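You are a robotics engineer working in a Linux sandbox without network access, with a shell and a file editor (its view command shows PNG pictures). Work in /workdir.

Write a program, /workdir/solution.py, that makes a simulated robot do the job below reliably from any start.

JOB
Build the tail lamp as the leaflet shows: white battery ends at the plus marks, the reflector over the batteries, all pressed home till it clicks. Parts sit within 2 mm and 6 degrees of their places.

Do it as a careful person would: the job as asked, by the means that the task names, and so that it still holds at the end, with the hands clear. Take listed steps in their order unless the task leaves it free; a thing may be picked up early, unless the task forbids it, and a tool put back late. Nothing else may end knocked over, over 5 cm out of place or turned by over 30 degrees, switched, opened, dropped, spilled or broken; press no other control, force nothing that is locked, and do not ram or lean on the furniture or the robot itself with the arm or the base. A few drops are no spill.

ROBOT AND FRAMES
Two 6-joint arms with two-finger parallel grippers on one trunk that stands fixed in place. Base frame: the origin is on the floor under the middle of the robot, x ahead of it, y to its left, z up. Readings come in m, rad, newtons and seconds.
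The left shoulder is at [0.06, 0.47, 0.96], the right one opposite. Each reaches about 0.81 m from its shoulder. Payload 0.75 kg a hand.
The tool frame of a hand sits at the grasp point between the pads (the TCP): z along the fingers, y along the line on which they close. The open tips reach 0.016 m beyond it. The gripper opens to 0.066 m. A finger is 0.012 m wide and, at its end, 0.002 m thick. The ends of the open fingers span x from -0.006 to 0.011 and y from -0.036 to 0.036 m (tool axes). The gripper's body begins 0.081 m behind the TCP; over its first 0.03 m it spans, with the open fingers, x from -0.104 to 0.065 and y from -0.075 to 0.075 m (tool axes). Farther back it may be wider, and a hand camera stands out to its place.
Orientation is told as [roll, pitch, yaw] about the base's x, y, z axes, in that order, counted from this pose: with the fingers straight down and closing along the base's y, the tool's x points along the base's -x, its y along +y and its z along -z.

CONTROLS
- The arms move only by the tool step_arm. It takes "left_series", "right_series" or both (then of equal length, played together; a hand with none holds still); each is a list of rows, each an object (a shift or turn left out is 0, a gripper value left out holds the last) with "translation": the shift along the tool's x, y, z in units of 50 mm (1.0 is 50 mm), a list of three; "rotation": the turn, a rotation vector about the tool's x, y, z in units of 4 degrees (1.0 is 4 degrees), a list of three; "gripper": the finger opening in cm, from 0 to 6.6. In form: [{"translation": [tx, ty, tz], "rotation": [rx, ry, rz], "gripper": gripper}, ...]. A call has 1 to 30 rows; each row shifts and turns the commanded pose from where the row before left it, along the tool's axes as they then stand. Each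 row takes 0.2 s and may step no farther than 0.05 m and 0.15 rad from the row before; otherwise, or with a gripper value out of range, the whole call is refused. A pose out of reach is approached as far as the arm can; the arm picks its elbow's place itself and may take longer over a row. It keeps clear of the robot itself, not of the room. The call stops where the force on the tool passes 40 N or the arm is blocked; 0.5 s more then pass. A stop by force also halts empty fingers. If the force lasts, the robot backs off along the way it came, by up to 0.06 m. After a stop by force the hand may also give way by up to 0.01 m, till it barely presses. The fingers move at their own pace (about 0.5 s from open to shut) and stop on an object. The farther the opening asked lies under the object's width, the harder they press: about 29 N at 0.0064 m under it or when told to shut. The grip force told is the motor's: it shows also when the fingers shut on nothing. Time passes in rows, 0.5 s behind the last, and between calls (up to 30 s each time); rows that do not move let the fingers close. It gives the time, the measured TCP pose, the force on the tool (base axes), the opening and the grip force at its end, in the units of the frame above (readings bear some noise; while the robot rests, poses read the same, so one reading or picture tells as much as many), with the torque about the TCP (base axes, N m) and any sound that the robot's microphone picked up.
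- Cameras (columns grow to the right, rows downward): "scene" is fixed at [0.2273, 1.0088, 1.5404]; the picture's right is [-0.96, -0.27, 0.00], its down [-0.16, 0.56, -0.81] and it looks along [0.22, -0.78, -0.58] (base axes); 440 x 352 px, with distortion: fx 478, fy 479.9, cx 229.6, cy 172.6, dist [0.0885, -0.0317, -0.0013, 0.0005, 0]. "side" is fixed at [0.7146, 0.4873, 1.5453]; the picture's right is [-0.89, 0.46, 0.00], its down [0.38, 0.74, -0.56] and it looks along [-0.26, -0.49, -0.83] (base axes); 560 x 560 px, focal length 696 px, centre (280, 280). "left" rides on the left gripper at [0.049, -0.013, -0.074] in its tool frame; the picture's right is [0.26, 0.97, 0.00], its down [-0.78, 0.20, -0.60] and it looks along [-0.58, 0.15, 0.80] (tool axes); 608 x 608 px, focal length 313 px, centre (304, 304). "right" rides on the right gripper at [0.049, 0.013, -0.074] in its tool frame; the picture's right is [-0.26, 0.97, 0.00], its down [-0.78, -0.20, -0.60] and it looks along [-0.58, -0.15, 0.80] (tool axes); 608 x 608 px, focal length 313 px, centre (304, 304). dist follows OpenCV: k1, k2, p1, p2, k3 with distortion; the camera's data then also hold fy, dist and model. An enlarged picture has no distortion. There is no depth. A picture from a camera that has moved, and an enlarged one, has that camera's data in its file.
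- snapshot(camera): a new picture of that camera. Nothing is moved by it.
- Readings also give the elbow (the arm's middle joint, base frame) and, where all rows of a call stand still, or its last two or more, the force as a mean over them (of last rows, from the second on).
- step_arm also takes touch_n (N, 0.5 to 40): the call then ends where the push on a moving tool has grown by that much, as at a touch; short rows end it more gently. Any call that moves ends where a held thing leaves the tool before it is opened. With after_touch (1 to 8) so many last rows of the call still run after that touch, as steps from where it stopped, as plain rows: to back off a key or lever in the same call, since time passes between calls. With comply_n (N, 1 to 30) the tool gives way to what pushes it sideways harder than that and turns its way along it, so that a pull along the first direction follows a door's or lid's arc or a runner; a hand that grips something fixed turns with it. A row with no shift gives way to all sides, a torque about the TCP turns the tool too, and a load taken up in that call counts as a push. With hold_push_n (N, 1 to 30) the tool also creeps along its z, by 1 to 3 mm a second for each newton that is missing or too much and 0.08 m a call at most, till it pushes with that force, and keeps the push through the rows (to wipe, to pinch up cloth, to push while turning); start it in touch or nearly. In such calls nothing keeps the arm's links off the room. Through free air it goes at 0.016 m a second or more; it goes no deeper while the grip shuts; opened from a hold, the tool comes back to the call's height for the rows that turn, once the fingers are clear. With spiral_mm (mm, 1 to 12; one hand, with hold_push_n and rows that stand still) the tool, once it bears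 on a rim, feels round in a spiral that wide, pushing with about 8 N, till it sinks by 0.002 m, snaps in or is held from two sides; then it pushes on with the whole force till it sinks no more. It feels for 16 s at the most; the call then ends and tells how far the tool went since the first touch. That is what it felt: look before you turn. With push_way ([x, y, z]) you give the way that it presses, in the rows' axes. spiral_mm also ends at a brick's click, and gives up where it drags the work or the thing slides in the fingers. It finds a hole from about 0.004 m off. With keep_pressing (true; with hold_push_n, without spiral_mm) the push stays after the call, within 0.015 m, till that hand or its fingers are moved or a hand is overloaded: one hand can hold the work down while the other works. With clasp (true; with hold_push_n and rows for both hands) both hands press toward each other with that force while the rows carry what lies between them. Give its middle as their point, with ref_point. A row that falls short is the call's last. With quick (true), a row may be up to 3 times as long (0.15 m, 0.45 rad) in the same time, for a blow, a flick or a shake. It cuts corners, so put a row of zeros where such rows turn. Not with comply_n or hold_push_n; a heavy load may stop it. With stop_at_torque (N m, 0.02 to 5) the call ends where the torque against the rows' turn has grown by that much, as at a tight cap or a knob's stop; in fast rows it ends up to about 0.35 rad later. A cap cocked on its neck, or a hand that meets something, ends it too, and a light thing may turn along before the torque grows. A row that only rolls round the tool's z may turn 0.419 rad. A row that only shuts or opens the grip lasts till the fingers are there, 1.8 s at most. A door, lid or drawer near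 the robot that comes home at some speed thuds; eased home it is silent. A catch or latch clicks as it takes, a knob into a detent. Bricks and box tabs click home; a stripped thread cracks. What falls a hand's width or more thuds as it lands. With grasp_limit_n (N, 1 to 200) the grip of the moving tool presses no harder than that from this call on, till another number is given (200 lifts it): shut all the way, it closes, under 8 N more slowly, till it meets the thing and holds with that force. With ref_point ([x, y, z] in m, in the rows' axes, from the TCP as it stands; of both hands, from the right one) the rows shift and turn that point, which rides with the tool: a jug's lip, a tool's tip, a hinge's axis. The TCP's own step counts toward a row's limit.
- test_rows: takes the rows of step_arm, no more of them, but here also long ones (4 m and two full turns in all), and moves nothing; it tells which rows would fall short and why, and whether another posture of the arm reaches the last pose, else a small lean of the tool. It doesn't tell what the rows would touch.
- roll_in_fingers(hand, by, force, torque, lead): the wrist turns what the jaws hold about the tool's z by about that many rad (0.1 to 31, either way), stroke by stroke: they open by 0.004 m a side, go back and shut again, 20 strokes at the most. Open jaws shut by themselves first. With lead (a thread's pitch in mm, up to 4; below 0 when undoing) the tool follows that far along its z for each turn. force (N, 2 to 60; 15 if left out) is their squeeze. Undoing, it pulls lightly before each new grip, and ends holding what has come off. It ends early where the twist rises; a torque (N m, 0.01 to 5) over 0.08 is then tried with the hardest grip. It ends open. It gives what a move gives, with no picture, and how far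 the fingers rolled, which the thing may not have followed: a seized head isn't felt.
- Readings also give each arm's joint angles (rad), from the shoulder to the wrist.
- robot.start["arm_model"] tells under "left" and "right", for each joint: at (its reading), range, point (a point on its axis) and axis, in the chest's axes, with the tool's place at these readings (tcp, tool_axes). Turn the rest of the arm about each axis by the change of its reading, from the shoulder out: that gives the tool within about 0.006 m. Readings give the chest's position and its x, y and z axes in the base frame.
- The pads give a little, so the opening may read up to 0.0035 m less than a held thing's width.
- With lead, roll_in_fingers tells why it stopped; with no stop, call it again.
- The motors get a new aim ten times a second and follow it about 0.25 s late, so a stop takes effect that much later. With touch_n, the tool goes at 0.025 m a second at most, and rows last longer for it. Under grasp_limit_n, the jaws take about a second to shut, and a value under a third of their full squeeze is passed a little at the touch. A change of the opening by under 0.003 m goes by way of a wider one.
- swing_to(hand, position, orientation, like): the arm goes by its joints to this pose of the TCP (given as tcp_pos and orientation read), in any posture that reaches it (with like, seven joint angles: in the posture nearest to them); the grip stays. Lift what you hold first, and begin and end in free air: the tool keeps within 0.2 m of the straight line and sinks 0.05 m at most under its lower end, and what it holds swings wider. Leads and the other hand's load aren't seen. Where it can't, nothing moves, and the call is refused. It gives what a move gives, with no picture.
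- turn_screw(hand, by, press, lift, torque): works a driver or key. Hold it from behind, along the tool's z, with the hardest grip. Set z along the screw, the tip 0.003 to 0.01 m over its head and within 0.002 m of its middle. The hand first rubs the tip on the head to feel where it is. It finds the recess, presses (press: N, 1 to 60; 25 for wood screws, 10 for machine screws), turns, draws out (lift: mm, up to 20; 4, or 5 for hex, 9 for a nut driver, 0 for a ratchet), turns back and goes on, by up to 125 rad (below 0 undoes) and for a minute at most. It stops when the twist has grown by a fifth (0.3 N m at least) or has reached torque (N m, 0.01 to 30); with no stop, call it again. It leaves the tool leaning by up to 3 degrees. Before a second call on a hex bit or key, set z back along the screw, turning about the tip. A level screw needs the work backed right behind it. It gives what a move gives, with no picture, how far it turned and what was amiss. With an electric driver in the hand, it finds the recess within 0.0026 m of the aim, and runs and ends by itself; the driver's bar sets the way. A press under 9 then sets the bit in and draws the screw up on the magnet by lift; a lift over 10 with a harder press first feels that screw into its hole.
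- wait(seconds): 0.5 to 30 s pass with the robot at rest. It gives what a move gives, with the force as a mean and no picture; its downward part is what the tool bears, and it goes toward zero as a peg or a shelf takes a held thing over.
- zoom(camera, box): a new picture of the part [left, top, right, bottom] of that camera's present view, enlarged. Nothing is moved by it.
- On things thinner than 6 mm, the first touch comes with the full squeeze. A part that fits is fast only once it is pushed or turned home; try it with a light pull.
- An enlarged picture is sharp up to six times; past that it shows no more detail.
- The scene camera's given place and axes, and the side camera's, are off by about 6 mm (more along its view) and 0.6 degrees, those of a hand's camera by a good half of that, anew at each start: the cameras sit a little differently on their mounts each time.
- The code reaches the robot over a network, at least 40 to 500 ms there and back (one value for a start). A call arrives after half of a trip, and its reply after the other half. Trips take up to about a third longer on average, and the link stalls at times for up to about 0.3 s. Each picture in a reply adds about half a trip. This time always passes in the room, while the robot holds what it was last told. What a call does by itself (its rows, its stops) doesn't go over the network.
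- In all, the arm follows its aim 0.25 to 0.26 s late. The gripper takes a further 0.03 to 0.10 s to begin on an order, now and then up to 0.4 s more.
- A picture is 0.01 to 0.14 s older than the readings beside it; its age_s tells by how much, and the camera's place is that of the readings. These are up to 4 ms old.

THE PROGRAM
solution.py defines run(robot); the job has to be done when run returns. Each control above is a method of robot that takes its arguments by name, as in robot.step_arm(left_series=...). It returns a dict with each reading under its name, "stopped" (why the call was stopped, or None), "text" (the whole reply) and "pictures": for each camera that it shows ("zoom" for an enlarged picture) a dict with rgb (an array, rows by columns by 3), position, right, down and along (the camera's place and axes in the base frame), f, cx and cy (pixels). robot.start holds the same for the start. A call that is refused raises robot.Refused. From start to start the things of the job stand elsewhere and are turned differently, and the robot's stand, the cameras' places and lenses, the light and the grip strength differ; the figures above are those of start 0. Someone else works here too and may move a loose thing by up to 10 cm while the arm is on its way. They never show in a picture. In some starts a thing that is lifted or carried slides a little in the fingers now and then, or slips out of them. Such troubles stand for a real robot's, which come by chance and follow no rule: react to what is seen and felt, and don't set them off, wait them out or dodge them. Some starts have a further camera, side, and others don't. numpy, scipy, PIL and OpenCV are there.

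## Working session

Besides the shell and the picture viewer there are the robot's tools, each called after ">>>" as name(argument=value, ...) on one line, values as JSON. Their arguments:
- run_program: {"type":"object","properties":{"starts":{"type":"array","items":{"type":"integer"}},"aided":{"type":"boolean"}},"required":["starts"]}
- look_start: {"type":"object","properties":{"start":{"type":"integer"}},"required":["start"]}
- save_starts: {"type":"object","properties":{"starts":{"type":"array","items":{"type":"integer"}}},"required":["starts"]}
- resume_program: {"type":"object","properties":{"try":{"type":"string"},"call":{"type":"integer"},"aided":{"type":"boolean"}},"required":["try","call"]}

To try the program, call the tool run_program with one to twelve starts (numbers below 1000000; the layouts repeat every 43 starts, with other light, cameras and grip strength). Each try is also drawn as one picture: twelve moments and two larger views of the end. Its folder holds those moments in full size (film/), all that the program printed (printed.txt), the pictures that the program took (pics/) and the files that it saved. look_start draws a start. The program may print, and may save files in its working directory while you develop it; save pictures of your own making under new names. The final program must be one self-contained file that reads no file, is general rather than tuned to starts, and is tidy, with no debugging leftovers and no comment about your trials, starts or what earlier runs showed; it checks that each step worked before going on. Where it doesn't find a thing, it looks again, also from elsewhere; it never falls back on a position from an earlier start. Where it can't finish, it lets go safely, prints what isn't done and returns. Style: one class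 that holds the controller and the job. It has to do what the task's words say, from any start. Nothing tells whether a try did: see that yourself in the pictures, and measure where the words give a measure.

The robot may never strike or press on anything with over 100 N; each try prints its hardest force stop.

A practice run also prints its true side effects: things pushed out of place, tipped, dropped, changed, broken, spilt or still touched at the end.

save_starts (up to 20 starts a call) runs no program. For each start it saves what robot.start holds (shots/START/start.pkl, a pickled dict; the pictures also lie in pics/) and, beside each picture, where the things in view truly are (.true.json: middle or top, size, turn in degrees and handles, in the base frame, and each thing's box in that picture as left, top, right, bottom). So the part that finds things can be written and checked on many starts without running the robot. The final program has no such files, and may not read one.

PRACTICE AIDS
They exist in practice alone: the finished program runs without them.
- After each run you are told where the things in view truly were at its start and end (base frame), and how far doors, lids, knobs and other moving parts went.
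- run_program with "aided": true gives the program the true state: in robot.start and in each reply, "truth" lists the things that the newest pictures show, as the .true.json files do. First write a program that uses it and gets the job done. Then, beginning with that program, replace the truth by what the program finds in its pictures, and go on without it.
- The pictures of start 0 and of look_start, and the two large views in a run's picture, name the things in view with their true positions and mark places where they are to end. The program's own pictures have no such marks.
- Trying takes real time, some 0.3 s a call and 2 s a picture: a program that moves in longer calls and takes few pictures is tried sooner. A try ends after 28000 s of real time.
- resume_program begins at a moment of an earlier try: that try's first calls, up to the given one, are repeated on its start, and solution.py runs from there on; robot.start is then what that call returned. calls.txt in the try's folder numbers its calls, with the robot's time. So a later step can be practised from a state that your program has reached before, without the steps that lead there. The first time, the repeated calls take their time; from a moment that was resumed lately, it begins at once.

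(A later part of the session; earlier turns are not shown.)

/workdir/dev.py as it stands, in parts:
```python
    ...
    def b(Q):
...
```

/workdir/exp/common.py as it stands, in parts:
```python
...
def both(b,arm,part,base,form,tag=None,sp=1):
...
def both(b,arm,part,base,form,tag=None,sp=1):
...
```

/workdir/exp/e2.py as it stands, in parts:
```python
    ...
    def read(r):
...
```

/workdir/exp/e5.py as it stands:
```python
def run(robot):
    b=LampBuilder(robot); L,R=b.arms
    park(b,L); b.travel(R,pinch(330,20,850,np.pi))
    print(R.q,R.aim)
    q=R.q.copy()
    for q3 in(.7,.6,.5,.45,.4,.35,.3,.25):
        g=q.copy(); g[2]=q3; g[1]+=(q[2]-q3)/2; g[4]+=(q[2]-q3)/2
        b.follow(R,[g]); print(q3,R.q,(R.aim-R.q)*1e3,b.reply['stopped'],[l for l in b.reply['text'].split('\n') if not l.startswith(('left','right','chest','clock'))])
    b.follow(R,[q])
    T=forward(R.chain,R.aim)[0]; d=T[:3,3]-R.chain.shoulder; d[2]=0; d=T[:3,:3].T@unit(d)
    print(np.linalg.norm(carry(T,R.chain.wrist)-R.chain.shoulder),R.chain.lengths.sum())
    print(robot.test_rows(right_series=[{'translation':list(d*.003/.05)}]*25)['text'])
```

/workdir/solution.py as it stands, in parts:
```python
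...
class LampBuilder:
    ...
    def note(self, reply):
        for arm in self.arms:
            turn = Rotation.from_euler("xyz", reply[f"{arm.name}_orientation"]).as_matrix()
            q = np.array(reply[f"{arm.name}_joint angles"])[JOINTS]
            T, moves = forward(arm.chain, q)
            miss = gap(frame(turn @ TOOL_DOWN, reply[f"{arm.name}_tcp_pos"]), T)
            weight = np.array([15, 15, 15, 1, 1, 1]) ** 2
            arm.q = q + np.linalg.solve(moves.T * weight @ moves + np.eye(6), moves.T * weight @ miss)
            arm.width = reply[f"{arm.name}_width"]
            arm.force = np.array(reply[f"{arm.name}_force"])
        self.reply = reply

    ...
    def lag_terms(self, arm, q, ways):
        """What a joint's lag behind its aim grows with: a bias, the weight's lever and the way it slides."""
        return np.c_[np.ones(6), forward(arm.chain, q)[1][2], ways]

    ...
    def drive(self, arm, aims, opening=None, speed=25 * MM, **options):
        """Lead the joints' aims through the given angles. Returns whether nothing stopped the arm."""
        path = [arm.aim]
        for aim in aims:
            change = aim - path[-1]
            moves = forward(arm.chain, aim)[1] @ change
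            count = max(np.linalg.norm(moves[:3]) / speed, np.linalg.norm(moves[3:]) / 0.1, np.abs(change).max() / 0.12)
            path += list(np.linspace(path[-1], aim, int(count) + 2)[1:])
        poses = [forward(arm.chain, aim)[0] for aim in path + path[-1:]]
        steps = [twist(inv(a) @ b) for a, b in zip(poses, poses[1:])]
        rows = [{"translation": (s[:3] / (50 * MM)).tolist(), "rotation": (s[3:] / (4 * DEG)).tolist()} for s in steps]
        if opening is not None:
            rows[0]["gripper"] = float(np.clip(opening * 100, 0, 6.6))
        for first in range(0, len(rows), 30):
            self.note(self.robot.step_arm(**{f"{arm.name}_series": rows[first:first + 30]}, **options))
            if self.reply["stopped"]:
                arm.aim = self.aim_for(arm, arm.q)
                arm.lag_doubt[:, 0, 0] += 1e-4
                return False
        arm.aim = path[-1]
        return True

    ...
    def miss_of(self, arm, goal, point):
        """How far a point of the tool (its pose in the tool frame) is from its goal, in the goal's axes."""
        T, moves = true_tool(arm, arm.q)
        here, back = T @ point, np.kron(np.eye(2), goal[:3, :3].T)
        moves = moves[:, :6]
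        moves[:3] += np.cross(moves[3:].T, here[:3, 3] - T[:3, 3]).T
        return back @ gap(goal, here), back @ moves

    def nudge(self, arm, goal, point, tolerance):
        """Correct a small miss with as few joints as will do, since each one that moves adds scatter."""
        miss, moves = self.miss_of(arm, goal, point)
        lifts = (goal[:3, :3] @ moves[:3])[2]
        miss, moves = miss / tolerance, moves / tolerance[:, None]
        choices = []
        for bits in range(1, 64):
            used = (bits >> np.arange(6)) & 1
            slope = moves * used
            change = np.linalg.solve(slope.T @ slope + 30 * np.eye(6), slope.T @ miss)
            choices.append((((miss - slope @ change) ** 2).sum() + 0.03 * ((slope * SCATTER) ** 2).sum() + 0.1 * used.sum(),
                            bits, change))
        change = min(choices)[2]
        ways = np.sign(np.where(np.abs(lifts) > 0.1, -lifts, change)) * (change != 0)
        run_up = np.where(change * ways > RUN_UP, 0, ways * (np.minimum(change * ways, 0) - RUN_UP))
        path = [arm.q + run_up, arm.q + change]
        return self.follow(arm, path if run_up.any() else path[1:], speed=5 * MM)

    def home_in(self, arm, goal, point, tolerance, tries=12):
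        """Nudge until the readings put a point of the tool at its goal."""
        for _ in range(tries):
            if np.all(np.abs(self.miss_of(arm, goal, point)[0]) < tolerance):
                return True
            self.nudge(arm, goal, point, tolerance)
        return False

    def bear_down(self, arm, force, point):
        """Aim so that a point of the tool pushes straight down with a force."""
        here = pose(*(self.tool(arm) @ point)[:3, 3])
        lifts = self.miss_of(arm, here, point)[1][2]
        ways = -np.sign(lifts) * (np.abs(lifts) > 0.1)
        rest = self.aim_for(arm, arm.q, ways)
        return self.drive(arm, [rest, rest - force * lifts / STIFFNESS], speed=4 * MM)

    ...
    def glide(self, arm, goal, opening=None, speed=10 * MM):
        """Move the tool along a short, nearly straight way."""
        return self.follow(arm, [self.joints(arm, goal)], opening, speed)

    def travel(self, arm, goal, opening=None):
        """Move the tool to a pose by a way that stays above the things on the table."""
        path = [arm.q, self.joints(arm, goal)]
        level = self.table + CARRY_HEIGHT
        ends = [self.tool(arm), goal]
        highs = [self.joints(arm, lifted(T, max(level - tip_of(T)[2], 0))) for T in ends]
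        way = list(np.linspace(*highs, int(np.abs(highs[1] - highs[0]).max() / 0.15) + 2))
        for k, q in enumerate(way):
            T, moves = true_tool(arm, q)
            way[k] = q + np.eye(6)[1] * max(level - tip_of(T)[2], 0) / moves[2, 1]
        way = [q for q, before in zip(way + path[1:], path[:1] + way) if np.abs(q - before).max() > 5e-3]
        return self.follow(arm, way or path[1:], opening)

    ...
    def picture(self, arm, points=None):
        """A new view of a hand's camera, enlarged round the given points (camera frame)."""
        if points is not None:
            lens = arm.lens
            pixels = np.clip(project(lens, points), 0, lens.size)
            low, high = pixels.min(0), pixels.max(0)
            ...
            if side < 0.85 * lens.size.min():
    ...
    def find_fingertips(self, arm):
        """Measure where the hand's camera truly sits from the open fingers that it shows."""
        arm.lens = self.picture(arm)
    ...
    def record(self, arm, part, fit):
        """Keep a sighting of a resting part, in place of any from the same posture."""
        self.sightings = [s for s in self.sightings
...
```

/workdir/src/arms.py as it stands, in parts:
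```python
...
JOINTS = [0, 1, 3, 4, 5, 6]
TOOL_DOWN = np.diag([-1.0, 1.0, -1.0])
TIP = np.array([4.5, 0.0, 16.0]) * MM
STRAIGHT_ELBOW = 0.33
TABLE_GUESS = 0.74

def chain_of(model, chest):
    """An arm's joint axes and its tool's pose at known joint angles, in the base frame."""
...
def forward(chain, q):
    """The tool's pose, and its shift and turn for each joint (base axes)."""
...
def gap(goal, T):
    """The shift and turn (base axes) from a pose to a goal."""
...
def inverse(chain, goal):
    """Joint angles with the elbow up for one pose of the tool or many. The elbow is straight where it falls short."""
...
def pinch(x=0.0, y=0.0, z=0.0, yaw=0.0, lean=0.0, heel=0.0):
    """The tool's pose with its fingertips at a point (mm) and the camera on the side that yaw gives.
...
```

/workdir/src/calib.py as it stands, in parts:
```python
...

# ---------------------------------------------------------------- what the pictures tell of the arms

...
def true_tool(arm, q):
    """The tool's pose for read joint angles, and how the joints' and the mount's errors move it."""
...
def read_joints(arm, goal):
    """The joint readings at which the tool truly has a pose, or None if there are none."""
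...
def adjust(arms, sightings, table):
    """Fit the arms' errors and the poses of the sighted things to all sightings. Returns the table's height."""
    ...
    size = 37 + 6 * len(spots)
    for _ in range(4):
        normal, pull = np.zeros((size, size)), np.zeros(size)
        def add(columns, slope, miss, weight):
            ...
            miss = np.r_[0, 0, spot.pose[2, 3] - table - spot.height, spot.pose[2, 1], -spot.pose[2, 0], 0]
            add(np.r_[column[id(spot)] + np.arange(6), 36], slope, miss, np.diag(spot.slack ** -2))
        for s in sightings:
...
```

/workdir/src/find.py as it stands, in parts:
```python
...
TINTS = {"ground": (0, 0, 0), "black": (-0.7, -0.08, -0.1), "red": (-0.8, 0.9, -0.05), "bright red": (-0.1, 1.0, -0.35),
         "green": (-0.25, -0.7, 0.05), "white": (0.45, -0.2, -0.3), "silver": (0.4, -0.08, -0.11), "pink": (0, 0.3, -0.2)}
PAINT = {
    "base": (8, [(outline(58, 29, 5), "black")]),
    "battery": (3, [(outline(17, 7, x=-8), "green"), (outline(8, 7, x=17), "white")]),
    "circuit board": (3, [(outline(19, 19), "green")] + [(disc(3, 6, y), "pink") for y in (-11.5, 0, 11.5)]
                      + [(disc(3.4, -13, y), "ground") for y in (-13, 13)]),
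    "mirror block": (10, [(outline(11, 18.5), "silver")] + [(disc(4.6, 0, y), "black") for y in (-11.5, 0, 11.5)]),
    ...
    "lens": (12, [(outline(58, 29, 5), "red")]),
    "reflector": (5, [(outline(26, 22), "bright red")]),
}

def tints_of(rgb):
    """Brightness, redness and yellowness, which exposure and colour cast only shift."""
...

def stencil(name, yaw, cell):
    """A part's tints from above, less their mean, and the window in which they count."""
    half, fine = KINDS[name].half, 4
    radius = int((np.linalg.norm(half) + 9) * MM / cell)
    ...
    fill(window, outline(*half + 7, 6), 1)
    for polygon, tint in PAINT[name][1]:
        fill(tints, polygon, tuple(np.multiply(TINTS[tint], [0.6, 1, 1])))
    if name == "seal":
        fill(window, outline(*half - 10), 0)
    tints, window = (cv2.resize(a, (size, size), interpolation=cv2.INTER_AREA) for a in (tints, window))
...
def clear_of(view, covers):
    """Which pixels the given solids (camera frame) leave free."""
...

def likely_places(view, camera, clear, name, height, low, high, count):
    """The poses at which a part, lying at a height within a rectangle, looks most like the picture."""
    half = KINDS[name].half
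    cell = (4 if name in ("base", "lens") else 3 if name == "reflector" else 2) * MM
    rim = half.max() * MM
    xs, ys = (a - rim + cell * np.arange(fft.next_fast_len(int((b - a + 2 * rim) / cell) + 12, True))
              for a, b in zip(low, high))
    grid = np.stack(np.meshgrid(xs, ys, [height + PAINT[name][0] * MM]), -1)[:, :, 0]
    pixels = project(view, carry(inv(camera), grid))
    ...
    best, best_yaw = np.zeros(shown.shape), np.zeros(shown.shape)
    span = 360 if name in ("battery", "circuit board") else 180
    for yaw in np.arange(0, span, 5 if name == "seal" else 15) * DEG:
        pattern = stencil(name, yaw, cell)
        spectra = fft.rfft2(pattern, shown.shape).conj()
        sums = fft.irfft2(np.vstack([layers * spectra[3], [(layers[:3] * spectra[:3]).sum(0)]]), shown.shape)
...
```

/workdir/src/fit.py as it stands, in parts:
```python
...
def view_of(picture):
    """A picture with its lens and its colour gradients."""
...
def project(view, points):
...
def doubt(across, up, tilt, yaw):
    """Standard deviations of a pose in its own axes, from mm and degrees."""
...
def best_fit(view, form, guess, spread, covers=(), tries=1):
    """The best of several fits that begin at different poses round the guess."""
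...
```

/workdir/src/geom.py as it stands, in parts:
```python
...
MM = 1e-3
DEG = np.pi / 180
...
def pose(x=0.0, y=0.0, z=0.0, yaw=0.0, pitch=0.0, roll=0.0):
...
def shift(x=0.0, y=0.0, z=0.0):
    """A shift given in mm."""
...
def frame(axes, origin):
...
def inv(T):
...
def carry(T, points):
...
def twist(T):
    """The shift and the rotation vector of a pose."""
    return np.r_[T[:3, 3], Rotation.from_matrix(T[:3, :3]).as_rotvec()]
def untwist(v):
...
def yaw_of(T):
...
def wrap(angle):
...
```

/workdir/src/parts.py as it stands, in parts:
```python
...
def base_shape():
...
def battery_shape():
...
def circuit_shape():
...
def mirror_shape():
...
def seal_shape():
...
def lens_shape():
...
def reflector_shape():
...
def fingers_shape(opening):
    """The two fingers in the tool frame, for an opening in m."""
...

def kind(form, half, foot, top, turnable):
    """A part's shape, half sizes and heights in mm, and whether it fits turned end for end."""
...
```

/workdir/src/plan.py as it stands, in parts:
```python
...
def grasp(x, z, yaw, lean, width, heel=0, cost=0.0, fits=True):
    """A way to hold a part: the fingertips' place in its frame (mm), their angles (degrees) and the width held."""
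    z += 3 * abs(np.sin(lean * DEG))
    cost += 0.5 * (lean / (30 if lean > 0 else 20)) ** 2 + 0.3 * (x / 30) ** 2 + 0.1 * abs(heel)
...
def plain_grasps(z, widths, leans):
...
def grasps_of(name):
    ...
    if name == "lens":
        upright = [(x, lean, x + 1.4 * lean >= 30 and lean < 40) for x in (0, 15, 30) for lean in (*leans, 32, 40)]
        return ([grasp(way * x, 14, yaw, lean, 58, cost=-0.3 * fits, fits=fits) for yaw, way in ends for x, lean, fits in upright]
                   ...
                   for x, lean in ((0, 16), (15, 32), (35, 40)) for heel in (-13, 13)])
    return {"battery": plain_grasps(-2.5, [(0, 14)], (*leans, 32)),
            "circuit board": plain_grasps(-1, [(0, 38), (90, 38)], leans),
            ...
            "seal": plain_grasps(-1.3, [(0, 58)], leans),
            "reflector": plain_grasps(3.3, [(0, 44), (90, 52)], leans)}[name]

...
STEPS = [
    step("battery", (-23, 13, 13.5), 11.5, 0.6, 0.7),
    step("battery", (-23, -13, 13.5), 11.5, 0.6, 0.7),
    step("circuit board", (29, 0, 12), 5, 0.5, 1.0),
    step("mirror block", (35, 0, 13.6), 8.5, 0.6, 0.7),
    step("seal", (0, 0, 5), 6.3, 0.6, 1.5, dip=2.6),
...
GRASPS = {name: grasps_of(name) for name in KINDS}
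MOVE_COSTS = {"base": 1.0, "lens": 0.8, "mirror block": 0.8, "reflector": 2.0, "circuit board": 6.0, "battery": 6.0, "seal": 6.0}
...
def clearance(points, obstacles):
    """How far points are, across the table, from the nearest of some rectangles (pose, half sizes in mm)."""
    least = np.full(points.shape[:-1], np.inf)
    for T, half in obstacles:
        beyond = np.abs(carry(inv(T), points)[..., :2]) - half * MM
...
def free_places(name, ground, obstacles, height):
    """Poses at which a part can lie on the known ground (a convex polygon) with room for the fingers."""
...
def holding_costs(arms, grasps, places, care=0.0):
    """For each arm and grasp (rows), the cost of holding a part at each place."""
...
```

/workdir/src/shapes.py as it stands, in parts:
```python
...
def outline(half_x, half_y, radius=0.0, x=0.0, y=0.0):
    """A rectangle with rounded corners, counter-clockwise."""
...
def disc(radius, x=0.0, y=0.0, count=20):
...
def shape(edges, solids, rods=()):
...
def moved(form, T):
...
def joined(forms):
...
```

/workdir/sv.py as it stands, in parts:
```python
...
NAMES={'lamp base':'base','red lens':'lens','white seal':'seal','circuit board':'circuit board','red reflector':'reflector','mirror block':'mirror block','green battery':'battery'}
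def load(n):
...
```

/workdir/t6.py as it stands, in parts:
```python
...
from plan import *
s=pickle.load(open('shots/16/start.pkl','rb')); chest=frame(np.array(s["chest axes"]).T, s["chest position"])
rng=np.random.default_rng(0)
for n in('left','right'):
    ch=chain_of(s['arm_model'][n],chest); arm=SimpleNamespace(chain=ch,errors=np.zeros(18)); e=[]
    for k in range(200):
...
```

```bash
cd /workdir && python3 - <<'E'
s=open('src/parts.py').read()
a=s.index('def kind(')
s=s[:a]+'''def kind(form, half, foot, top, paint, cell, likeness, sharpness, turnable=False):
    """A part's shape, half sizes and heights (mm); its patches of colour from above and the grid (mm) to seek them on;
    how well colours and edges must match a picture; and whether it fits turned end for end."""
    return SimpleNamespace(form=form, half=np.array(half, float), foot=foot, top=top, paint=paint, cell=cell * MM,
                           likeness=likeness, sharpness=sharpness, turnable=turnable)


BLACK, SILVER, WHITE, GROUND = (-0.7, -0.08, -0.1), (0.4, -0.08, -0.11), (0.45, -0.2, -0.3), (0, 0, 0)
GREEN, DARK_RED, RED, PINK = (-0.25, -0.7, 0.05), (-0.8, 0.9, -0.05), (-0.1, 1.0, -0.35), (0, 0.3, -0.2)
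KINDS = {
    "base": kind(base_shape(), (58, 29), 0, 18, [(outline(58, 29, 5), BLACK)], 4, 0.55, 0.3),
    "battery": kind(battery_shape(), (25, 7), -7, 7,
                    [(outline(17, 7, x=-8), GREEN), (outline(8, 7, x=17), WHITE)], 2, 0.68, 0.28),
    "circuit board": kind(circuit_shape(), (19, 19), 0, 10,
                          [(outline(19, 19), GREEN)] + [(disc(3, 6, y), PINK) for y in (-11.5, 0, 11.5)]
                          + [(disc(3.4, -13, y), GROUND) for y in (-13, 13)], 2, 0.5, 0.33),
    "mirror block": kind(mirror_shape(), (11, 18.5), 0, 10,
                         [(outline(11, 18.5), SILVER)] + [(disc(4.6, 0, y), BLACK) for y in (-11.5, 0, 11.5)],
                         2, 0.5, 0.4, True),
    "seal": kind(seal_shape(), (58, 29), 0, 2,
                 [(outline(58, 29, 5), WHITE), (outline(54.3, 25.3, 2), GROUND)], 2, 0.42, 0.4, True),
    "lens": kind(lens_shape(), (58, 29), 0, 26, [(outline(58, 29, 5), DARK_RED)], 4, 0.6, 0.35),
    "reflector": kind(reflector_shape(), (26, 22), 0, 7, [(outline(26, 22), RED)], 3, 0.65, 0.36, True),
}
# Parts that come on a board: their height over the table, the board's middle in their frame, and its half sizes (mm).
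BOARDS = {"battery": (17, (0, 22.5), (36, 44)), "circuit board": (18, (33, 48), (62, 78)),
          "seal": (18, (0, -36), (62, 78)), "reflector": (18, (-30, 48), (62, 78))}


def corners(part_kind, margin=0.0):
    return np.array([[x, y, z] for x, y in outline(*part_kind.half + margin) for z in (part_kind.foot, part_kind.top)]) * MM


def with_part(lamp_kind, name, seat):
    """The lamp's kind once another part sits in it."""
    part_kind, form = KINDS[name], moved(KINDS[name].form, seat)
    if name == "battery":
        form = shape([np.zeros((0, 6))], form.solids)
    paint = [(carry(seat, np.c_[polygon, np.zeros(len(polygon))] * MM)[:, :2] / MM, tint)
             for polygon, tint in part_kind.paint if name != "seal"]
    return SimpleNamespace(**{**vars(lamp_kind), "form": joined([lamp_kind.form, form]), "paint": lamp_kind.paint + paint,
                              "top": max(lamp_kind.top, seat[2, 3] / MM + part_kind.top), "likeness": 0.4})
'''
open('src/parts.py','w').write(s)

s=open('src/find.py').read()
a=s.index('TINTS ='); b=s.index('def tints_of'); s=s[:a]+s[b:]
s=s.replace('def stencil(name, yaw, cell):','def stencil(part_kind, yaw):').replace('half, fine = KINDS[name].half, 4','half, cell, fine = part_kind.half, part_kind.cell, 4')
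s=s.replace('in PAINT[name][1]:','in part_kind.paint:').replace('np.multiply(TINTS[tint], [0.6, 1, 1])','np.multiply(tint, [0.6, 1, 1])').replace('    if name == "seal":\n','    if part_kind is KINDS["seal"]:\n')
s=s.replace('clear, name, height, low','clear, part_kind, height, low')
a=s.index('    half = KINDS[name].half'); b=s.index('    rim = half')
s=s[:a]+'    half, cell = part_kind.half, part_kind.cell\n'+s[b:]
s=s.replace('[height + PAINT[name][0] * MM]','[height + (min(part_kind.top, 3) if part_kind.foot else 0.5 * part_kind.top + 2) * MM]')
a=s.index('    span = 360'); b=s.index('        spectra =')
s=s[:a]+'''    for yaw in np.arange(0, 180 if part_kind.turnable else 360, 5 if part_kind is KINDS["seal"] else 15) * DEG:
        pattern = stencil(part_kind, yaw)
'''+s[b:]
open('src/find.py','w').write(s)

s=open('src/plan.py').read()
s=s.replace('z += 3 * abs','z += 4 * abs')
s=s.replace('''upright = [(x, lean, x + 1.4 * lean >= 30 and lean < 40) for x in (0, 15, 30) for lean in (*leans, 32, 40)]''','''upright = [(x, lean, x > 0 and x + 1.4 * lean >= 30 and lean < 40) for x in (0, 20, 32) for lean in (*leans, 32, 40)]''')
s=s.replace('plain_grasps(-2.5,','plain_grasps(-2,').replace('plain_grasps(3.3,','plain_grasps(4,')
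s=s.replace("for T, half in obstacles:","for T, half, _ in obstacles:").replace("(pose, half sizes in mm)","(pose, half sizes in mm, top)")
s+='''

def hand_points(opening):
    """Points of the fingers and of the gripper's body that come lowest, in the tool frame."""
    fingers = [(x, side * (opening / MM / 2 + out), z) for side in (1, -1)
               for x, out, z in ((0, 3, 16), (9, 3, 16), (-5, 8, 3), (12, 8, 3), (-10, 13, -10), (14, 13, -10))]
    body = [(x, y, -81) for x in (-104, 65) for y in (-75, 0, 75)]
    return np.array(fingers + body) * MM


def crowding(held, place, obstacles):
    """A cost for open fingers or a hand that would come down on a neighbouring thing."""
    points = carry(place @ held.tool, hand_points(min(held.width + 14 * MM, WIDE_OPEN)))
    depths = [np.minimum(2 * MM - clearance(points, [thing]), thing[2] + 2 * MM - points[:, 2]).max() for thing in obstacles]
    return 0.8 * max([0, *depths]) / MM
'''
open('src/plan.py','w').write(s)
s=open('src/arms.py').read().replace('TABLE_GUESS = 0.74','WIDE_OPEN = 0.066\nTABLE_GUESS = 0.74'); open('src/arms.py','w').write(s)
E
cat > src/job.py <<'E'
from plan import *

# ---------------------------------------------------------------- the controller and the job

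STIFFNESS = np.array([43, 265, 227, 10, 37, 10])  # N m per rad
SAG = np.array([0, 12, 6, 3.3, 3.3, 0]) / STIFFNESS  # rad per m of lever
FRICTION = np.array([4, 12, 9, 1, 1, 4]) * 1e-3  # rad that a sliding joint trails its aim
SCATTER = np.array([1.5, 3, 4, 2, 3.5, 3]) * 1e-3  # rad round the place where it comes to rest
RUN_UP = np.array([6, 8, 10, 12, 14, 14]) * 1e-3  # rad that make sure that it breaks loose
CARRY_HEIGHT = 50 * MM
WORK_AREA = np.array([[0.1, -0.4], [0.74, 0.45]])
# Where the hands look from: the arm, its fingertips' x and y (mm) and its lean (degrees).
LOOKOUTS = [[(0, 300, 170, -4), (0, 370, 170, 4), (0, 440, 170, 12), (1, 300, -90, -4), (1, 370, -90, 4), (1, 440, -90, 12)],
            [(1, 250, -190, -8), (1, 360, -200, 0), (1, 460, -180, 14), (1, 390, -10, 8),
             (0, 250, 70, -8), (0, 390, 50, 8), (0, 330, 290, 0), (0, 450, 260, 14)]]


def lifted(T, height):
    return pose(z=height) @ T


def apart(a, b):
    return np.linalg.norm(a[:2, 3] - b[:2, 3])


def turn_between(a, b):
    return abs(wrap(yaw_of(a) - yaw_of(b)))


def gripper_row(opening):
    return {"gripper": float(np.clip(opening * 100, 0, 6.6))}


class LampBuilder:
    def __init__(self, robot):
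        self.robot = robot
        start = robot.start
        chest = frame(np.array(start["chest axes"]).T, start["chest position"])
        self.arms = [
            SimpleNamespace(name=name, index=index, chain=chain_of(start["arm_model"][name], chest), errors=np.zeros(18),
                            lag=np.c_[np.zeros(6), SAG, FRICTION], lens=view_of(start["pictures"][name]),
                            lag_doubt=np.array([np.diag([4e-3, 0.3 * s, 0.3 * f + 1e-3]) ** 2 for s, f in zip(SAG, FRICTION)]),
                            held=None, parked=False, eye_fits=[])
            for index, name in enumerate(("left", "right"))]
        self.parts = [SimpleNamespace(name=name, kind=KINDS[name], pose=None, spot=None, home=None)
                      for name in ["base"] + [s.name for s in STEPS]]
        self.lamp = self.parts[0]
        self.steps = list(STEPS)
        self.table = TABLE_GUESS
        self.sightings, self.boards, self.ground = [], {}, np.zeros((0, 2))
        self.failed_grasps = []
        self.clicks = 0
        self.note(start)
        for arm in self.arms:
            arm.aim = arm.q.copy()
            arm.eye = arm.given_eye = inv(forward(arm.chain, arm.q)[0]) @ arm.lens.read

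    # ------------------------------------------------------------ moving

    def note(self, reply):
        for arm in self.arms:
            turn = Rotation.from_euler("xyz", reply[f"{arm.name}_orientation"]).as_matrix()
            q = np.array(reply[f"{arm.name}_joint angles"])[JOINTS]
            T, moves = forward(arm.chain, q)
            miss = gap(frame(turn @ TOOL_DOWN, reply[f"{arm.name}_tcp_pos"]), T)
            weight = np.array([15, 15, 15, 1, 1, 1]) ** 2
            arm.q = q + np.linalg.solve(moves.T * weight @ moves + np.eye(6), moves.T * weight @ miss)
            arm.width = reply[f"{arm.name}_width"]
        self.clicks += any(sound in str(reply.get("heard")) for sound in ("snap", "click"))

    def play(self, arm, rows):
        """Run rows on one arm. Returns whether nothing stopped it."""
        reply = self.robot.step_arm(**{f"{arm.name}_series": rows})
        self.note(reply)
        if reply["stopped"]:
            arm.aim = self.aim_for(arm, arm.q)
            arm.lag_doubt[:, 0, 0] += 1e-4
        return not reply["stopped"]

    def check_hold(self, arm):
        part = arm.held
        if part and arm.width < max(part.grasp.width - 5 * MM, 0.5 * MM):
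            arm.held = part.pose = None
            raise RuntimeError(f"the {part.name} is not in the fingers")

    def tool(self, arm):
        return true_tool(arm, arm.q)[0]

    def lag_terms(self, arm, q, ways):
        """What a joint's lag behind its aim grows with: a bias, the weight's lever and the way it slides."""
        return np.c_[np.ones(6), forward(arm.chain, q)[1][2], ways]

    def aim_for(self, arm, q, ways=np.zeros(6)):
        return q + (arm.lag * self.lag_terms(arm, q, ways)).sum(1)

    def drive(self, arm, aims, opening=None, speed=25 * MM):
        """Lead the joints' aims through the given angles. Returns whether nothing stopped the arm."""
        path = [arm.aim]
        for aim in aims:
            change = aim - path[-1]
            moves = forward(arm.chain, aim)[1] @ change
            count = max(np.linalg.norm(moves[:3]) / speed, np.linalg.norm(moves[3:]) / 0.1, np.abs(change).max() / 0.1)
            path += list(np.linspace(path[-1], aim, int(count) + 2)[1:])
        poses = [forward(arm.chain, aim)[0] for aim in path + path[-1:]]
        steps = [twist(inv(a) @ b) for a, b in zip(poses, poses[1:])]
        rows = [{"translation": (s[:3] / (50 * MM)).tolist(), "rotation": (s[3:] / (4 * DEG)).tolist()} for s in steps]
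        if opening is not None:
            rows[0].update(gripper_row(opening))
        arm.parked = False
        for first in range(0, len(rows), 30):
            free = self.play(arm, rows[first:first + 30])
            if free:
                arm.aim = path[min(first + 30, len(path) - 1)]
            self.check_hold(arm)
            if not free:
                return False
        return True

    def follow(self, arm, path, opening=None, speed=25 * MM, touching=False):
        """Take the joints along a path and, in free air, learn how far they trail their aims."""
        changes = np.diff([arm.q, *path], axis=0)
        ways = np.sign(changes) * (np.abs(changes) > 1e-3)
        aims = [self.aim_for(arm, q, way) for q, way in zip([arm.q, *path], [ways[0], *ways])]
        arm.lag_doubt[:, 0, 0] += (5e-4 + min(0.01 * np.abs(path[-1] - arm.q).max(), 4e-3)) ** 2
        if not self.drive(arm, aims, opening, speed):
            return False
        terms = self.lag_terms(arm, arm.q, ways[-1])
        for j in np.flatnonzero(ways[-1] * (not touching)):
            spread = arm.lag_doubt[j] @ terms[j]
            gain = spread / (terms[j] @ spread + SCATTER[j] ** 2)
            arm.lag[j] += gain * np.clip(arm.aim[j] - arm.q[j] - arm.lag[j] @ terms[j], -0.02, 0.02)
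            arm.lag_doubt[j] -= np.outer(gain, spread)
        return True

    def miss_of(self, arm, goal, point):
        """How far a point of the tool (its pose in the tool frame) is from its goal, in the goal's axes."""
        T, moves = true_tool(arm, arm.q)
        here, back = T @ point, np.kron(np.eye(2), goal[:3, :3].T)
        moves = moves[:, :6]
        moves[:3] += np.cross(moves[3:].T, here[:3, 3] - T[:3, 3]).T
        return back @ gap(goal, here), back @ moves

    def is_at(self, arm, goal, point, tolerance):
        return np.all(np.abs(self.miss_of(arm, goal, point)[0]) < tolerance)

    def nudge(self, arm, goal, point, tolerance):
        """Correct a small miss with as few joints as will do, since each one that moves adds scatter."""
        miss, moves = self.miss_of(arm, goal, point)
        lifts = (goal[:3, :3] @ moves[:3])[2]
        miss, moves = miss / tolerance, moves / tolerance[:, None]
        choices = []
        for bits in range(1, 64):
            used = (bits >> np.arange(6)) & 1
            slope = moves * used
            change = np.linalg.solve(slope.T @ slope + 30 * np.eye(6), slope.T @ miss)
            choices.append((((miss - slope @ change) ** 2).sum() + 0.03 * ((slope * SCATTER) ** 2).sum() + 0.1 * used.sum(),
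                            bits, change))
        change = min(choices)[2]
        change /= max(np.abs(change).max() / 0.08, 1)
        ways = np.sign(np.where(np.abs(lifts) > 0.1, -lifts, change)) * (change != 0)
        run_up = np.where(change * ways > RUN_UP, 0, ways * (np.minimum(change * ways, 0) - RUN_UP))
        path = [arm.q + run_up, arm.q + change]
        return self.follow(arm, path if run_up.any() else path[1:], speed=5 * MM)

    def home_in(self, arm, goal, point, tolerance, tries=10):
        """Nudge until the readings put a point of the tool at its goal."""
        for _ in range(tries):
            if self.is_at(arm, goal, point, tolerance):
                return True
            self.nudge(arm, goal, point, tolerance)
        return self.is_at(arm, goal, point, tolerance)

    def bear_down(self, arm, force, point):
        """Aim so that a point of the tool pushes straight down with a force."""
        here = pose(*(self.tool(arm) @ point)[:3, 3])
        lifts = self.miss_of(arm, here, point)[1][2]
        rest = self.aim_for(arm, arm.q, -np.sign(lifts) * (np.abs(lifts) > 0.1))
        return self.drive(arm, [rest - force * lifts / STIFFNESS], speed=3 * MM)

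    def relax(self, arm):
        self.drive(arm, [self.aim_for(arm, arm.q)], speed=6 * MM)

    def grip(self, arm, opening):
        self.play(arm, [gripper_row(opening), {}, {}])

    def joints(self, arm, goal):
        q = read_joints(arm, goal)
        if q is None:
            raise RuntimeError(f"a pose is out of the {arm.name} arm's reach")
        return q

    def glide(self, arm, goal, opening=None, speed=8 * MM, touching=False):
        """Move the tool along a short, nearly straight way."""
        q = self.joints(arm, goal)
        if np.abs(q - arm.q).max() > 1:
            return self.travel(arm, goal, opening)
        return self.follow(arm, [q], opening, speed, touching)

    def raised(self, arm, q, height):
        """Joint angles with the tool higher up: straight above if that is in reach, else by the shoulder alone."""
        T, moves = true_tool(arm, q)
        above = read_joints(arm, lifted(T, height))
        return above if above is not None and np.abs(above - q).max() < 1 else q + np.eye(6)[1] * height / moves[2, 1]

    def rise(self, arm, height):
        self.follow(arm, [self.raised(arm, arm.q, height)], speed=6 * MM, touching=True)

    def travel(self, arm, goal, opening=None):
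        """Move the tool to a pose by a way that stays above the things on the table."""
        points = hand_points(arm.width)
        if arm.held:
            points = np.vstack([points, carry(arm.held.grip, corners(arm.held.kind))])

        def high(q):
            lack = self.table + CARRY_HEIGHT - carry(true_tool(arm, q)[0], points)[:, 2].min()
            return self.raised(arm, q, lack) if lack > 0 else q

        end = self.joints(arm, goal)
        first, last = high(arm.q), high(end)
        way = [high(q) for q in np.linspace(first, last, int(np.abs(last - first).max() / 0.15) + 2)] + [end]
        way = [q for q, before in zip(way, [arm.q] + way) if np.abs(q - before).max() > 5e-3]
        if not self.follow(arm, way or [end], opening):
            raise RuntimeError(f"the {arm.name} arm was stopped on its way")
        return True

    def park(self, arm):
        if not arm.parked:
            self.travel(arm, pinch(250, 400 * (1 - 2 * arm.index), 950, np.pi))
            arm.parked = True

    def make_room(self, arm):
        self.park(self.arms[1 - arm.index])

    # ------------------------------------------------------------ seeing

    def picture(self, arm, points=None):
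        """A new view of a hand's camera, enlarged round the given points (camera frame)."""
        if points is not None:
            lens = arm.lens
            pixels = np.clip(project(lens, points), 0, lens.size)
            low, high = pixels.min(0), pixels.max(0)
            side = int(np.clip((high - low).max() + 30, 110, lens.size.min()))
            left, top = np.clip((low + high - side) / 2, 0, lens.size - side).astype(int).tolist()
            if side < 0.85 * lens.size.min():
                box = [left, top, left + side, top + side]
                return view_of(self.robot.zoom(camera=arm.name, box=box)["pictures"]["zoom"])
        return view_of(self.robot.snapshot(camera=arm.name)["pictures"][arm.name])

    def find_fingertips(self, arm, view):
        """Measure where the hand's camera truly sits from the open fingers that it shows."""
        fingers = moved(shape([fingers_shape(arm.width).edges], []), inv(arm.given_eye))
        arm.eye_fits.append(best_fit(view, fingers, np.eye(4), np.array([2.5, 2.5, 4.5, 5, 5, 5]) * MM, tries=14))
        arm.eye = arm.given_eye @ inv(max(arm.eye_fits, key=merit).T)

    def camera(self, arm):
        return self.tool(arm) @ arm.eye

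    def covers(self, arm, with_held=True):
        """The solids of the fingers and of what they hold, in the camera's frame."""
        solids = moved(fingers_shape(arm.width), inv(arm.eye)).solids
        if arm.held and with_held:
            solids += moved(arm.held.kind.form, inv(arm.eye) @ arm.held.grip).solids
        return solids

    def levels(self, part):
        """The heights over the table at which a part may lie flat."""
        return [level * MM for level in ([BOARDS[part.name][0]] if part.name in BOARDS else []) + [-part.kind.foot]]

    def record(self, arm, q, part, fit):
        """Keep a sighting of a resting part, in place of any from the same posture."""
        if part.spot is None:
            T = true_tool(arm, q)[0] @ arm.eye @ fit.T
            level = min(self.levels(part), key=lambda height: abs(T[2, 3] - self.table - height))
            slack = doubt(1000, 0.7, 0.3, 90) * [1, 1, 1, 20 if part.name == "battery" else 1, 1, 1]
            part.spot = SimpleNamespace(pose=T, height=level, slack=slack)
        self.sightings = [s for s in self.sightings
                          if s.spot is not part.spot or s.arm is not arm or np.abs(s.q - q).max() > 0.03]
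        self.sightings.append(SimpleNamespace(arm=arm, q=q, spot=part.spot, T=fit.T, weight=fit.weight))

    def calibrate(self):
        self.table = adjust(self.arms, self.sightings, self.table)
        for part in self.parts:
            if part.spot and part.pose is not None:
                part.pose = part.spot.pose

    def fit_either_end(self, view, part, guess, spread, covers, tries):
        ends = [guess, guess @ pose(yaw=np.pi)] if part.name in ("base", "lens") else [guess]
        return max((best_fit(view, part.kind.form, end, spread, covers, tries) for end in ends), key=merit)

    def sight(self, arm, part, far):
        """Find a resting part near its known pose, from afar or close by. Returns whether it is there."""
        camera, covers, part_kind = self.camera(arm), self.covers(arm), part.kind
        guess = inv(camera) @ part.pose
        view = self.picture(arm, carry(guess, corners(part_kind, 16 if far else 5)))
        fits = [best_fit(view, part_kind.form, guess, doubt(4, 2.5, 1.2, 2.5) if far else doubt(1.5, 1, 0.7, 1), covers, 4)]
        if far or fits[0].score < part_kind.sharpness + 0.05:
            middle = part.pose[:2, 3]
            for _, place in likely_places(view, camera, clear_of(view, covers), part_kind, part.pose[2, 3],
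                                          middle - 25 * MM, middle + 25 * MM, 1):
                if (part_kind.turnable or part.name in ("base", "lens")) and turn_between(place, part.pose) > np.pi / 2:
                    place = place @ pose(yaw=np.pi)
                fits.append(best_fit(view, part_kind.form, inv(camera) @ place, doubt(3.5, 3, 1.5, 6), covers, 6))
        fit = max(fits, key=merit)
        if fit.score < part_kind.sharpness or fit.count < 40:
            return False
        if apart(camera @ fit.T, part.pose) > (12 if far else 4) * MM or turn_between(camera @ fit.T, part.pose) > 5 * DEG:
            part.spot = None
        self.record(arm, arm.q, part, fit)
        self.calibrate()
        part.pose = self.camera(arm) @ fit.T
        return True

    def candidates(self, arm, view, part, lenient):
        """Things in a view that have a part's colours and, enlarged, its edges."""
        camera, covers, found = self.camera(arm), self.covers(arm), []
        clear = clear_of(view, covers)
        for level in self.levels(part)[:2 if lenient else 1]:
            for likeness, place in likely_places(view, camera, clear, part.kind, self.table + level, *WORK_AREA, 3):
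                taken = any(other.pose is not None and apart(other.pose, place) < 12 * MM
                            for other in self.parts if other.name in (part.name, "lens"))
                if likeness < part.kind.likeness - 0.1 * lenient or taken or self.is_seated(part, place):
                    continue
                guess = inv(camera) @ place
                close = self.picture(arm, carry(guess, corners(part.kind, 8)))
                fit = self.fit_either_end(close, part, guess, doubt(6, 10, 4, 6), covers, 5)
                if fit.score > part.kind.sharpness and fit.count > 60:
                    found.append(SimpleNamespace(arm=arm, q=arm.q, fit=fit, pose=camera @ fit.T, level=level,
                                                 worth=fit.score + likeness))
        return found

    def is_seated(self, part, place):
        """Whether a place is that of a like part that already sits in the lamp."""
        return self.lamp.pose is not None and any(apart(self.lamp.pose @ s.seat, place) < 9 * MM and s.name == part.name
                                                  for s in STEPS[:len(STEPS) - len(self.steps)])

    def survey(self):
        """Look over the table for every part whose place is unknown, from other lookouts too if need be."""
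        for attempt, lookouts in enumerate(LOOKOUTS * 2):
            missing = [part for part in self.parts if part.pose is None]
            if not missing:
                return
            found = {part.name: [] for part in missing}
            for index, x, y, lean in lookouts:
                arm = self.arms[index]
                self.make_room(arm)
                self.travel(arm, pinch(x, y, 1040 - 40 * (attempt // 2), np.pi, lean * DEG), WIDE_OPEN)
                view = self.picture(arm)
                if len(arm.eye_fits) < 3:
                    self.find_fingertips(arm, view)
                for name, part in {part.name: part for part in missing}.items():
                    found[name] += self.candidates(arm, view, part, lenient=attempt > 0 or len(self.ground) > 0)
            for part in missing:
                self.identify(part, found[part.name])
            self.calibrate()
            for part in missing:
                self.map_round(part)
        missing = [part.name for part in self.parts if part.pose is None]
        if missing:
            raise LookupError(f"not found: {', '.join(missing)}")

    def identify(self, part, found):
        """Take the best of the candidates for a part, with those that show the same thing."""
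        def same(a, b):
            turn = turn_between(a.pose, b.pose)
            turn = min(turn, np.pi - turn) if part.kind.turnable else turn
            return apart(a.pose, b.pose) < (20 if a.arm is b.arm else 60) * MM and turn < 15 * DEG

        if not found:
            return
        best = max(found, key=lambda a: a.worth + 0.04 * min(sum(same(a, b) for b in found), 3))
        part.pose, part.spot = best.pose, None
        for other in sorted((other for other in found if same(best, other)), key=lambda other: other is not best):
            found.remove(other)
            if turn_between(other.pose, best.pose) > np.pi / 2:
                flip = np.kron(np.eye(2), np.diag([-1, -1, 1]))
                other.fit.T, other.fit.weight = other.fit.T @ pose(yaw=np.pi), flip @ other.fit.weight @ flip
            self.record(other.arm, other.q, part, other.fit)
        if not len(self.ground):
            part.spot.height = best.level

    def map_round(self, part):
        """Note the board under a part, and that there is table under both."""
        if part.pose is None:
            return
        things = [(part.pose, part.kind.half)]
        if part.name in ("battery", "circuit board") and part.spot.height > 12 * MM:
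            _, middle, half = BOARDS[part.name]
            things.append((pose(*part.pose[:3, 3], yaw_of(part.pose)) @ shift(*middle), np.array(half, float)))
            self.boards[part.name] = (*things[-1], self.table + 10 * MM)
        for T, half in things:
            self.ground = np.vstack([self.ground, carry(T, np.c_[outline(*half), np.zeros(4)] * MM)[:, :2]])

    def measure_held(self, arm, view=None):
        """Measure how the held part lies in the fingers. Returns how far (m) it has slid since the last look."""
        part, covers = arm.held, self.covers(arm, False)
        guess = inv(arm.eye) @ part.grip
        fit = None
        if view is not None:
            fit = best_fit(view, part.kind.form, guess, doubt(0.25, 0.25, 0.4, 0.2), covers)
        if fit is None or fit.score < 0.8 * part.held_score:
            view = view or self.picture(arm, carry(guess, corners(part.kind, 5)))
            fits = [fit or best_fit(view, part.kind.form, guess, doubt(1.5, 1.2, 2, 1), covers, 5)]
            if fits[0].score < max(part.kind.sharpness + 0.08, 0.8 * part.held_score):
                across = np.abs(part.grasp.tool[:3, 1])
                spread = np.r_[(4 - 3 * across) * MM, (1.5 + 7 * across) * DEG]
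                fits.append(best_fit(view, part.kind.form, guess, spread, covers, 16))
            fit = max(fits, key=merit)
            part.held_score = fit.score
        if fit.score < 0.8 * part.kind.sharpness:
            raise RuntimeError(f"the {part.name} can't be made out in the fingers")
        part.grip = arm.eye @ fit.T
        return np.abs(carry(inv(guess) @ fit.T, corners(part.kind)) - corners(part.kind)).max()

    def compare(self, arm, far=False):
        """Measure the held part and the lamp in one picture."""
        part, lamp, camera = arm.held, self.lamp, self.camera(arm)
        guess = inv(camera) @ lamp.pose
        view = self.picture(arm, np.vstack([carry(inv(arm.eye) @ part.grip, corners(part.kind)),
                                            carry(guess, corners(lamp.kind))]))
        self.measure_held(arm, view)
        covers = self.covers(arm)
        fit = best_fit(view, lamp.kind.form, guess, doubt(2.5, 1.2, 0.6, 1.2) if far else doubt(1.2, 0.6, 0.3, 0.6), covers, 3)
        if fit.score < lamp.kind.sharpness + 0.06:
            fit = max(fit, best_fit(view, lamp.kind.form, guess, doubt(6, 1.2, 0.6, 4), covers, 24), key=merit)
        if fit.score < lamp.kind.sharpness - 0.04 or fit.count < 30:
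            lamp.pose = lamp.spot = None
            raise RuntimeError("the lamp is not where it was")
        lamp.pose, lamp.spot = camera @ fit.T, None

    # ------------------------------------------------------------ planning

    def obstacles(self, part):
        others = [(other.pose, other.kind.half, other.pose[2, 3] + other.kind.top * MM)
                  for other in self.parts if other is not part]
        return others + list(self.boards.values())

    def handling(self, part):
        """The places where a part lies or may be put, and for each arm and grasp the cost of holding it there."""
        obstacles, grasps = self.obstacles(part), GRASPS[part.name]
        own = [part.pose, part.pose @ pose(yaw=np.pi)] if part.kind.turnable else [part.pose]
        places = np.concatenate([own, free_places(part.name, self.ground, obstacles, self.table)])
        costs = holding_costs(self.arms, grasps, places)
        below = [thing for thing in obstacles if clearance(part.pose[:3, 3], [thing]) > 0]
        costs[:, :len(own)] += np.tile([[crowding(g, place, below) for place in own] for g in grasps], (2, 1))
        for row, (arm, g) in enumerate((arm, g) for arm in self.arms for g in grasps):
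            costs[row] += 0.5 * sum(a is arm and b is g for a, b in self.failed_grasps)
            if part is self.lamp and not g.fits and len(self.steps) < len(STEPS) - 2:
                costs[row] = np.inf
        return places, costs, len(own)

    def choice(self, part, row):
        grasps = GRASPS[part.name]
        return self.arms[row // len(grasps)], grasps[row % len(grasps)]

    def fetching(self, part):
        """For each arm and grasp, the cost of getting a part so into the hand, and the first move toward that."""
        places, costs, own = self.handling(part)
        start = costs[:, :own].argmin(1)
        direct = costs[:, :own].min(1)
        firsts = [(row, places[start[row]], None) for row in range(len(costs))]
        if len(places) == own:
            return direct, firsts
        carried = direct[:, None] + costs[:, own:] + MOVE_COSTS[part.name]
        carrier = carried.argmin(0)
        relayed = carried.min(0) + costs[:, own:]
        for row, stop in enumerate(relayed.argmin(1)):
            if relayed[row, stop] < direct[row]:
                firsts[row] = (carrier[stop], places[start[carrier[stop]]], places[own + stop])
        return np.minimum(direct, relayed.min(1)), firsts

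    def next_move(self):
        """The first move of the cheapest way through the steps that are left: the part, the arm, the grasp,
        the part's pose as it is to be taken, and the place to put it (None for its seat)."""
        places, carrying, _ = self.handling(self.lamp)
        value = np.zeros(len(places))
        for step, part in zip(self.steps[::-1], self.parts[:0:-1]):
            fetch, firsts = self.fetching(part)
            grasps = GRASPS[part.name]
            fitting = holding_costs(self.arms, grasps, places @ step.seat, step.care) + fetch[:, None]
            fitting[~np.tile([g.fits for g in grasps], 2)] = np.inf
            value = value + np.minimum(fitting.min(0), 200 if step is not self.steps[0] else np.inf)
            row, taken, target = firsts[fitting[:, 0].argmin()]
            move = (part, *self.choice(part, row), taken, target)
            for _ in range(2):
                onward = carrying + value
                moving = carrying + onward.min(1)[:, None] + MOVE_COSTS["base"]
                if moving[:, 0].min() < value[0]:
                    row = moving[:, 0].argmin()
                    move = (self.lamp, *self.choice(self.lamp, row), places[0], places[onward[row].argmin()])
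                value = np.minimum(value, moving.min(0))
        if not np.isfinite(value[0]):
            raise LookupError(f"there is no way to bring the {part.name} and the lamp together")
        return move

    # ------------------------------------------------------------ handling

    def look_at(self, arm, part, tool_in_part):
        """Look at a part from above a pose of the tool. Returns whether it lay where it was thought to."""
        expected = part.pose
        lack = part.kind.top * MM + 45 * MM - carry(tool_in_part, TIP)[2]
        self.make_room(arm)
        for more in (0, 50 * MM):
            self.travel(arm, lifted(expected @ tool_in_part, lack + more), WIDE_OPEN)
            if self.sight(arm, part, far=True):
                return apart(part.pose, expected) < 20 * MM and turn_between(part.pose, expected) < 12 * DEG
        part.pose = part.spot = None
        raise RuntimeError(f"the {part.name} is not where it was")

    def pick(self, arm, part, held):
        """Take a part up with a grasp and measure it in the fingers."""
        point = inv(held.tool) @ held.point
        hover = part.kind.top * MM - held.point[2, 3] + 7 * MM

        def above(height):
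            return lifted(part.pose @ held.point, height)

        self.glide(arm, above(hover) @ inv(point))
        self.home_in(arm, above(hover), point, doubt(2, 3, 1.5, 1.5))
        if not self.sight(arm, part, far=False):
            raise RuntimeError(f"the {part.name} can't be made out from close by")
        if held.width + 14 * MM < WIDE_OPEN:
            self.grip(arm, held.width + 14 * MM)
        self.home_in(arm, above(hover), point, doubt(1, 3, 1.2, 1))
        self.glide(arm, above(0.5 * MM) @ inv(point), speed=4 * MM, touching=True)
        depth = 1.0 if part.name in ("circuit board", "seal", "reflector") else 1.5
        if not (self.is_at(arm, above(0), point, doubt(5, 4.5, 4, 4))
                and self.home_in(arm, above(0), point, doubt(2.8, depth, 2.5, 2.5), 8)):
            raise RuntimeError(f"the fingers didn't get round the {part.name}")
        slid = twist(held.tool @ inv(self.tool(arm)) @ part.pose)
        across = np.abs(held.tool[:3, 1]) > 0.7
        part.grip = inv(held.tool) @ untwist(slid * np.r_[~across, across])
        self.grip(arm, 0)
        if abs(arm.width - held.width + MM) > 3 * MM or arm.width < 0.5 * MM:
            part.spot = None
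            raise RuntimeError(f"the fingers didn't close on the {part.name}")
        if part.home is None or not self.is_on_lamp(part):
            part.home = part.pose
        arm.held, part.grasp, part.spot, part.held_score = part, held, None, 0.0
        self.rise(arm, 25 * MM)
        self.measure_held(arm)

    def is_on_lamp(self, part):
        return part is not self.lamp and clearance(part.pose[:3, 3], [(self.lamp.pose, self.lamp.kind.half, 0)]) < 0

    def let_go(self, arm, room):
        """Open the fingers by some room and lift them off."""
        part = arm.held
        self.relax(arm)
        part.pose, arm.held = self.tool(arm) @ part.grip, None
        self.grip(arm, part.grasp.width + room)
        self.rise(arm, 22 * MM)
        self.follow(arm, [self.raised(arm, arm.q, 25 * MM)], WIDE_OPEN)

    def put_down(self, arm, place):
        part = arm.held
        self.travel(arm, lifted(place, 14 * MM) @ inv(part.grip))
        self.measure_held(arm)
        self.home_in(arm, lifted(place, 7 * MM), part.grip, doubt(1.5, 2.5, 1.5, 2), 6)
        for depth in (2.5 * MM, 6 * MM):
            self.glide(arm, lifted(place, -depth) @ inv(part.grip), speed=3 * MM, touching=True)
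            if self.miss_of(arm, lifted(place, -depth), part.grip)[0][2] < -2 * MM:
                break
        self.let_go(arm, 10 * MM)
        part.pose = pose(*part.pose[:2, 3], place[2, 3], yaw_of(part.pose))
        if not self.sight(arm, part, far=True):
            part.pose = None

    def lower_into_seat(self, arm, step):
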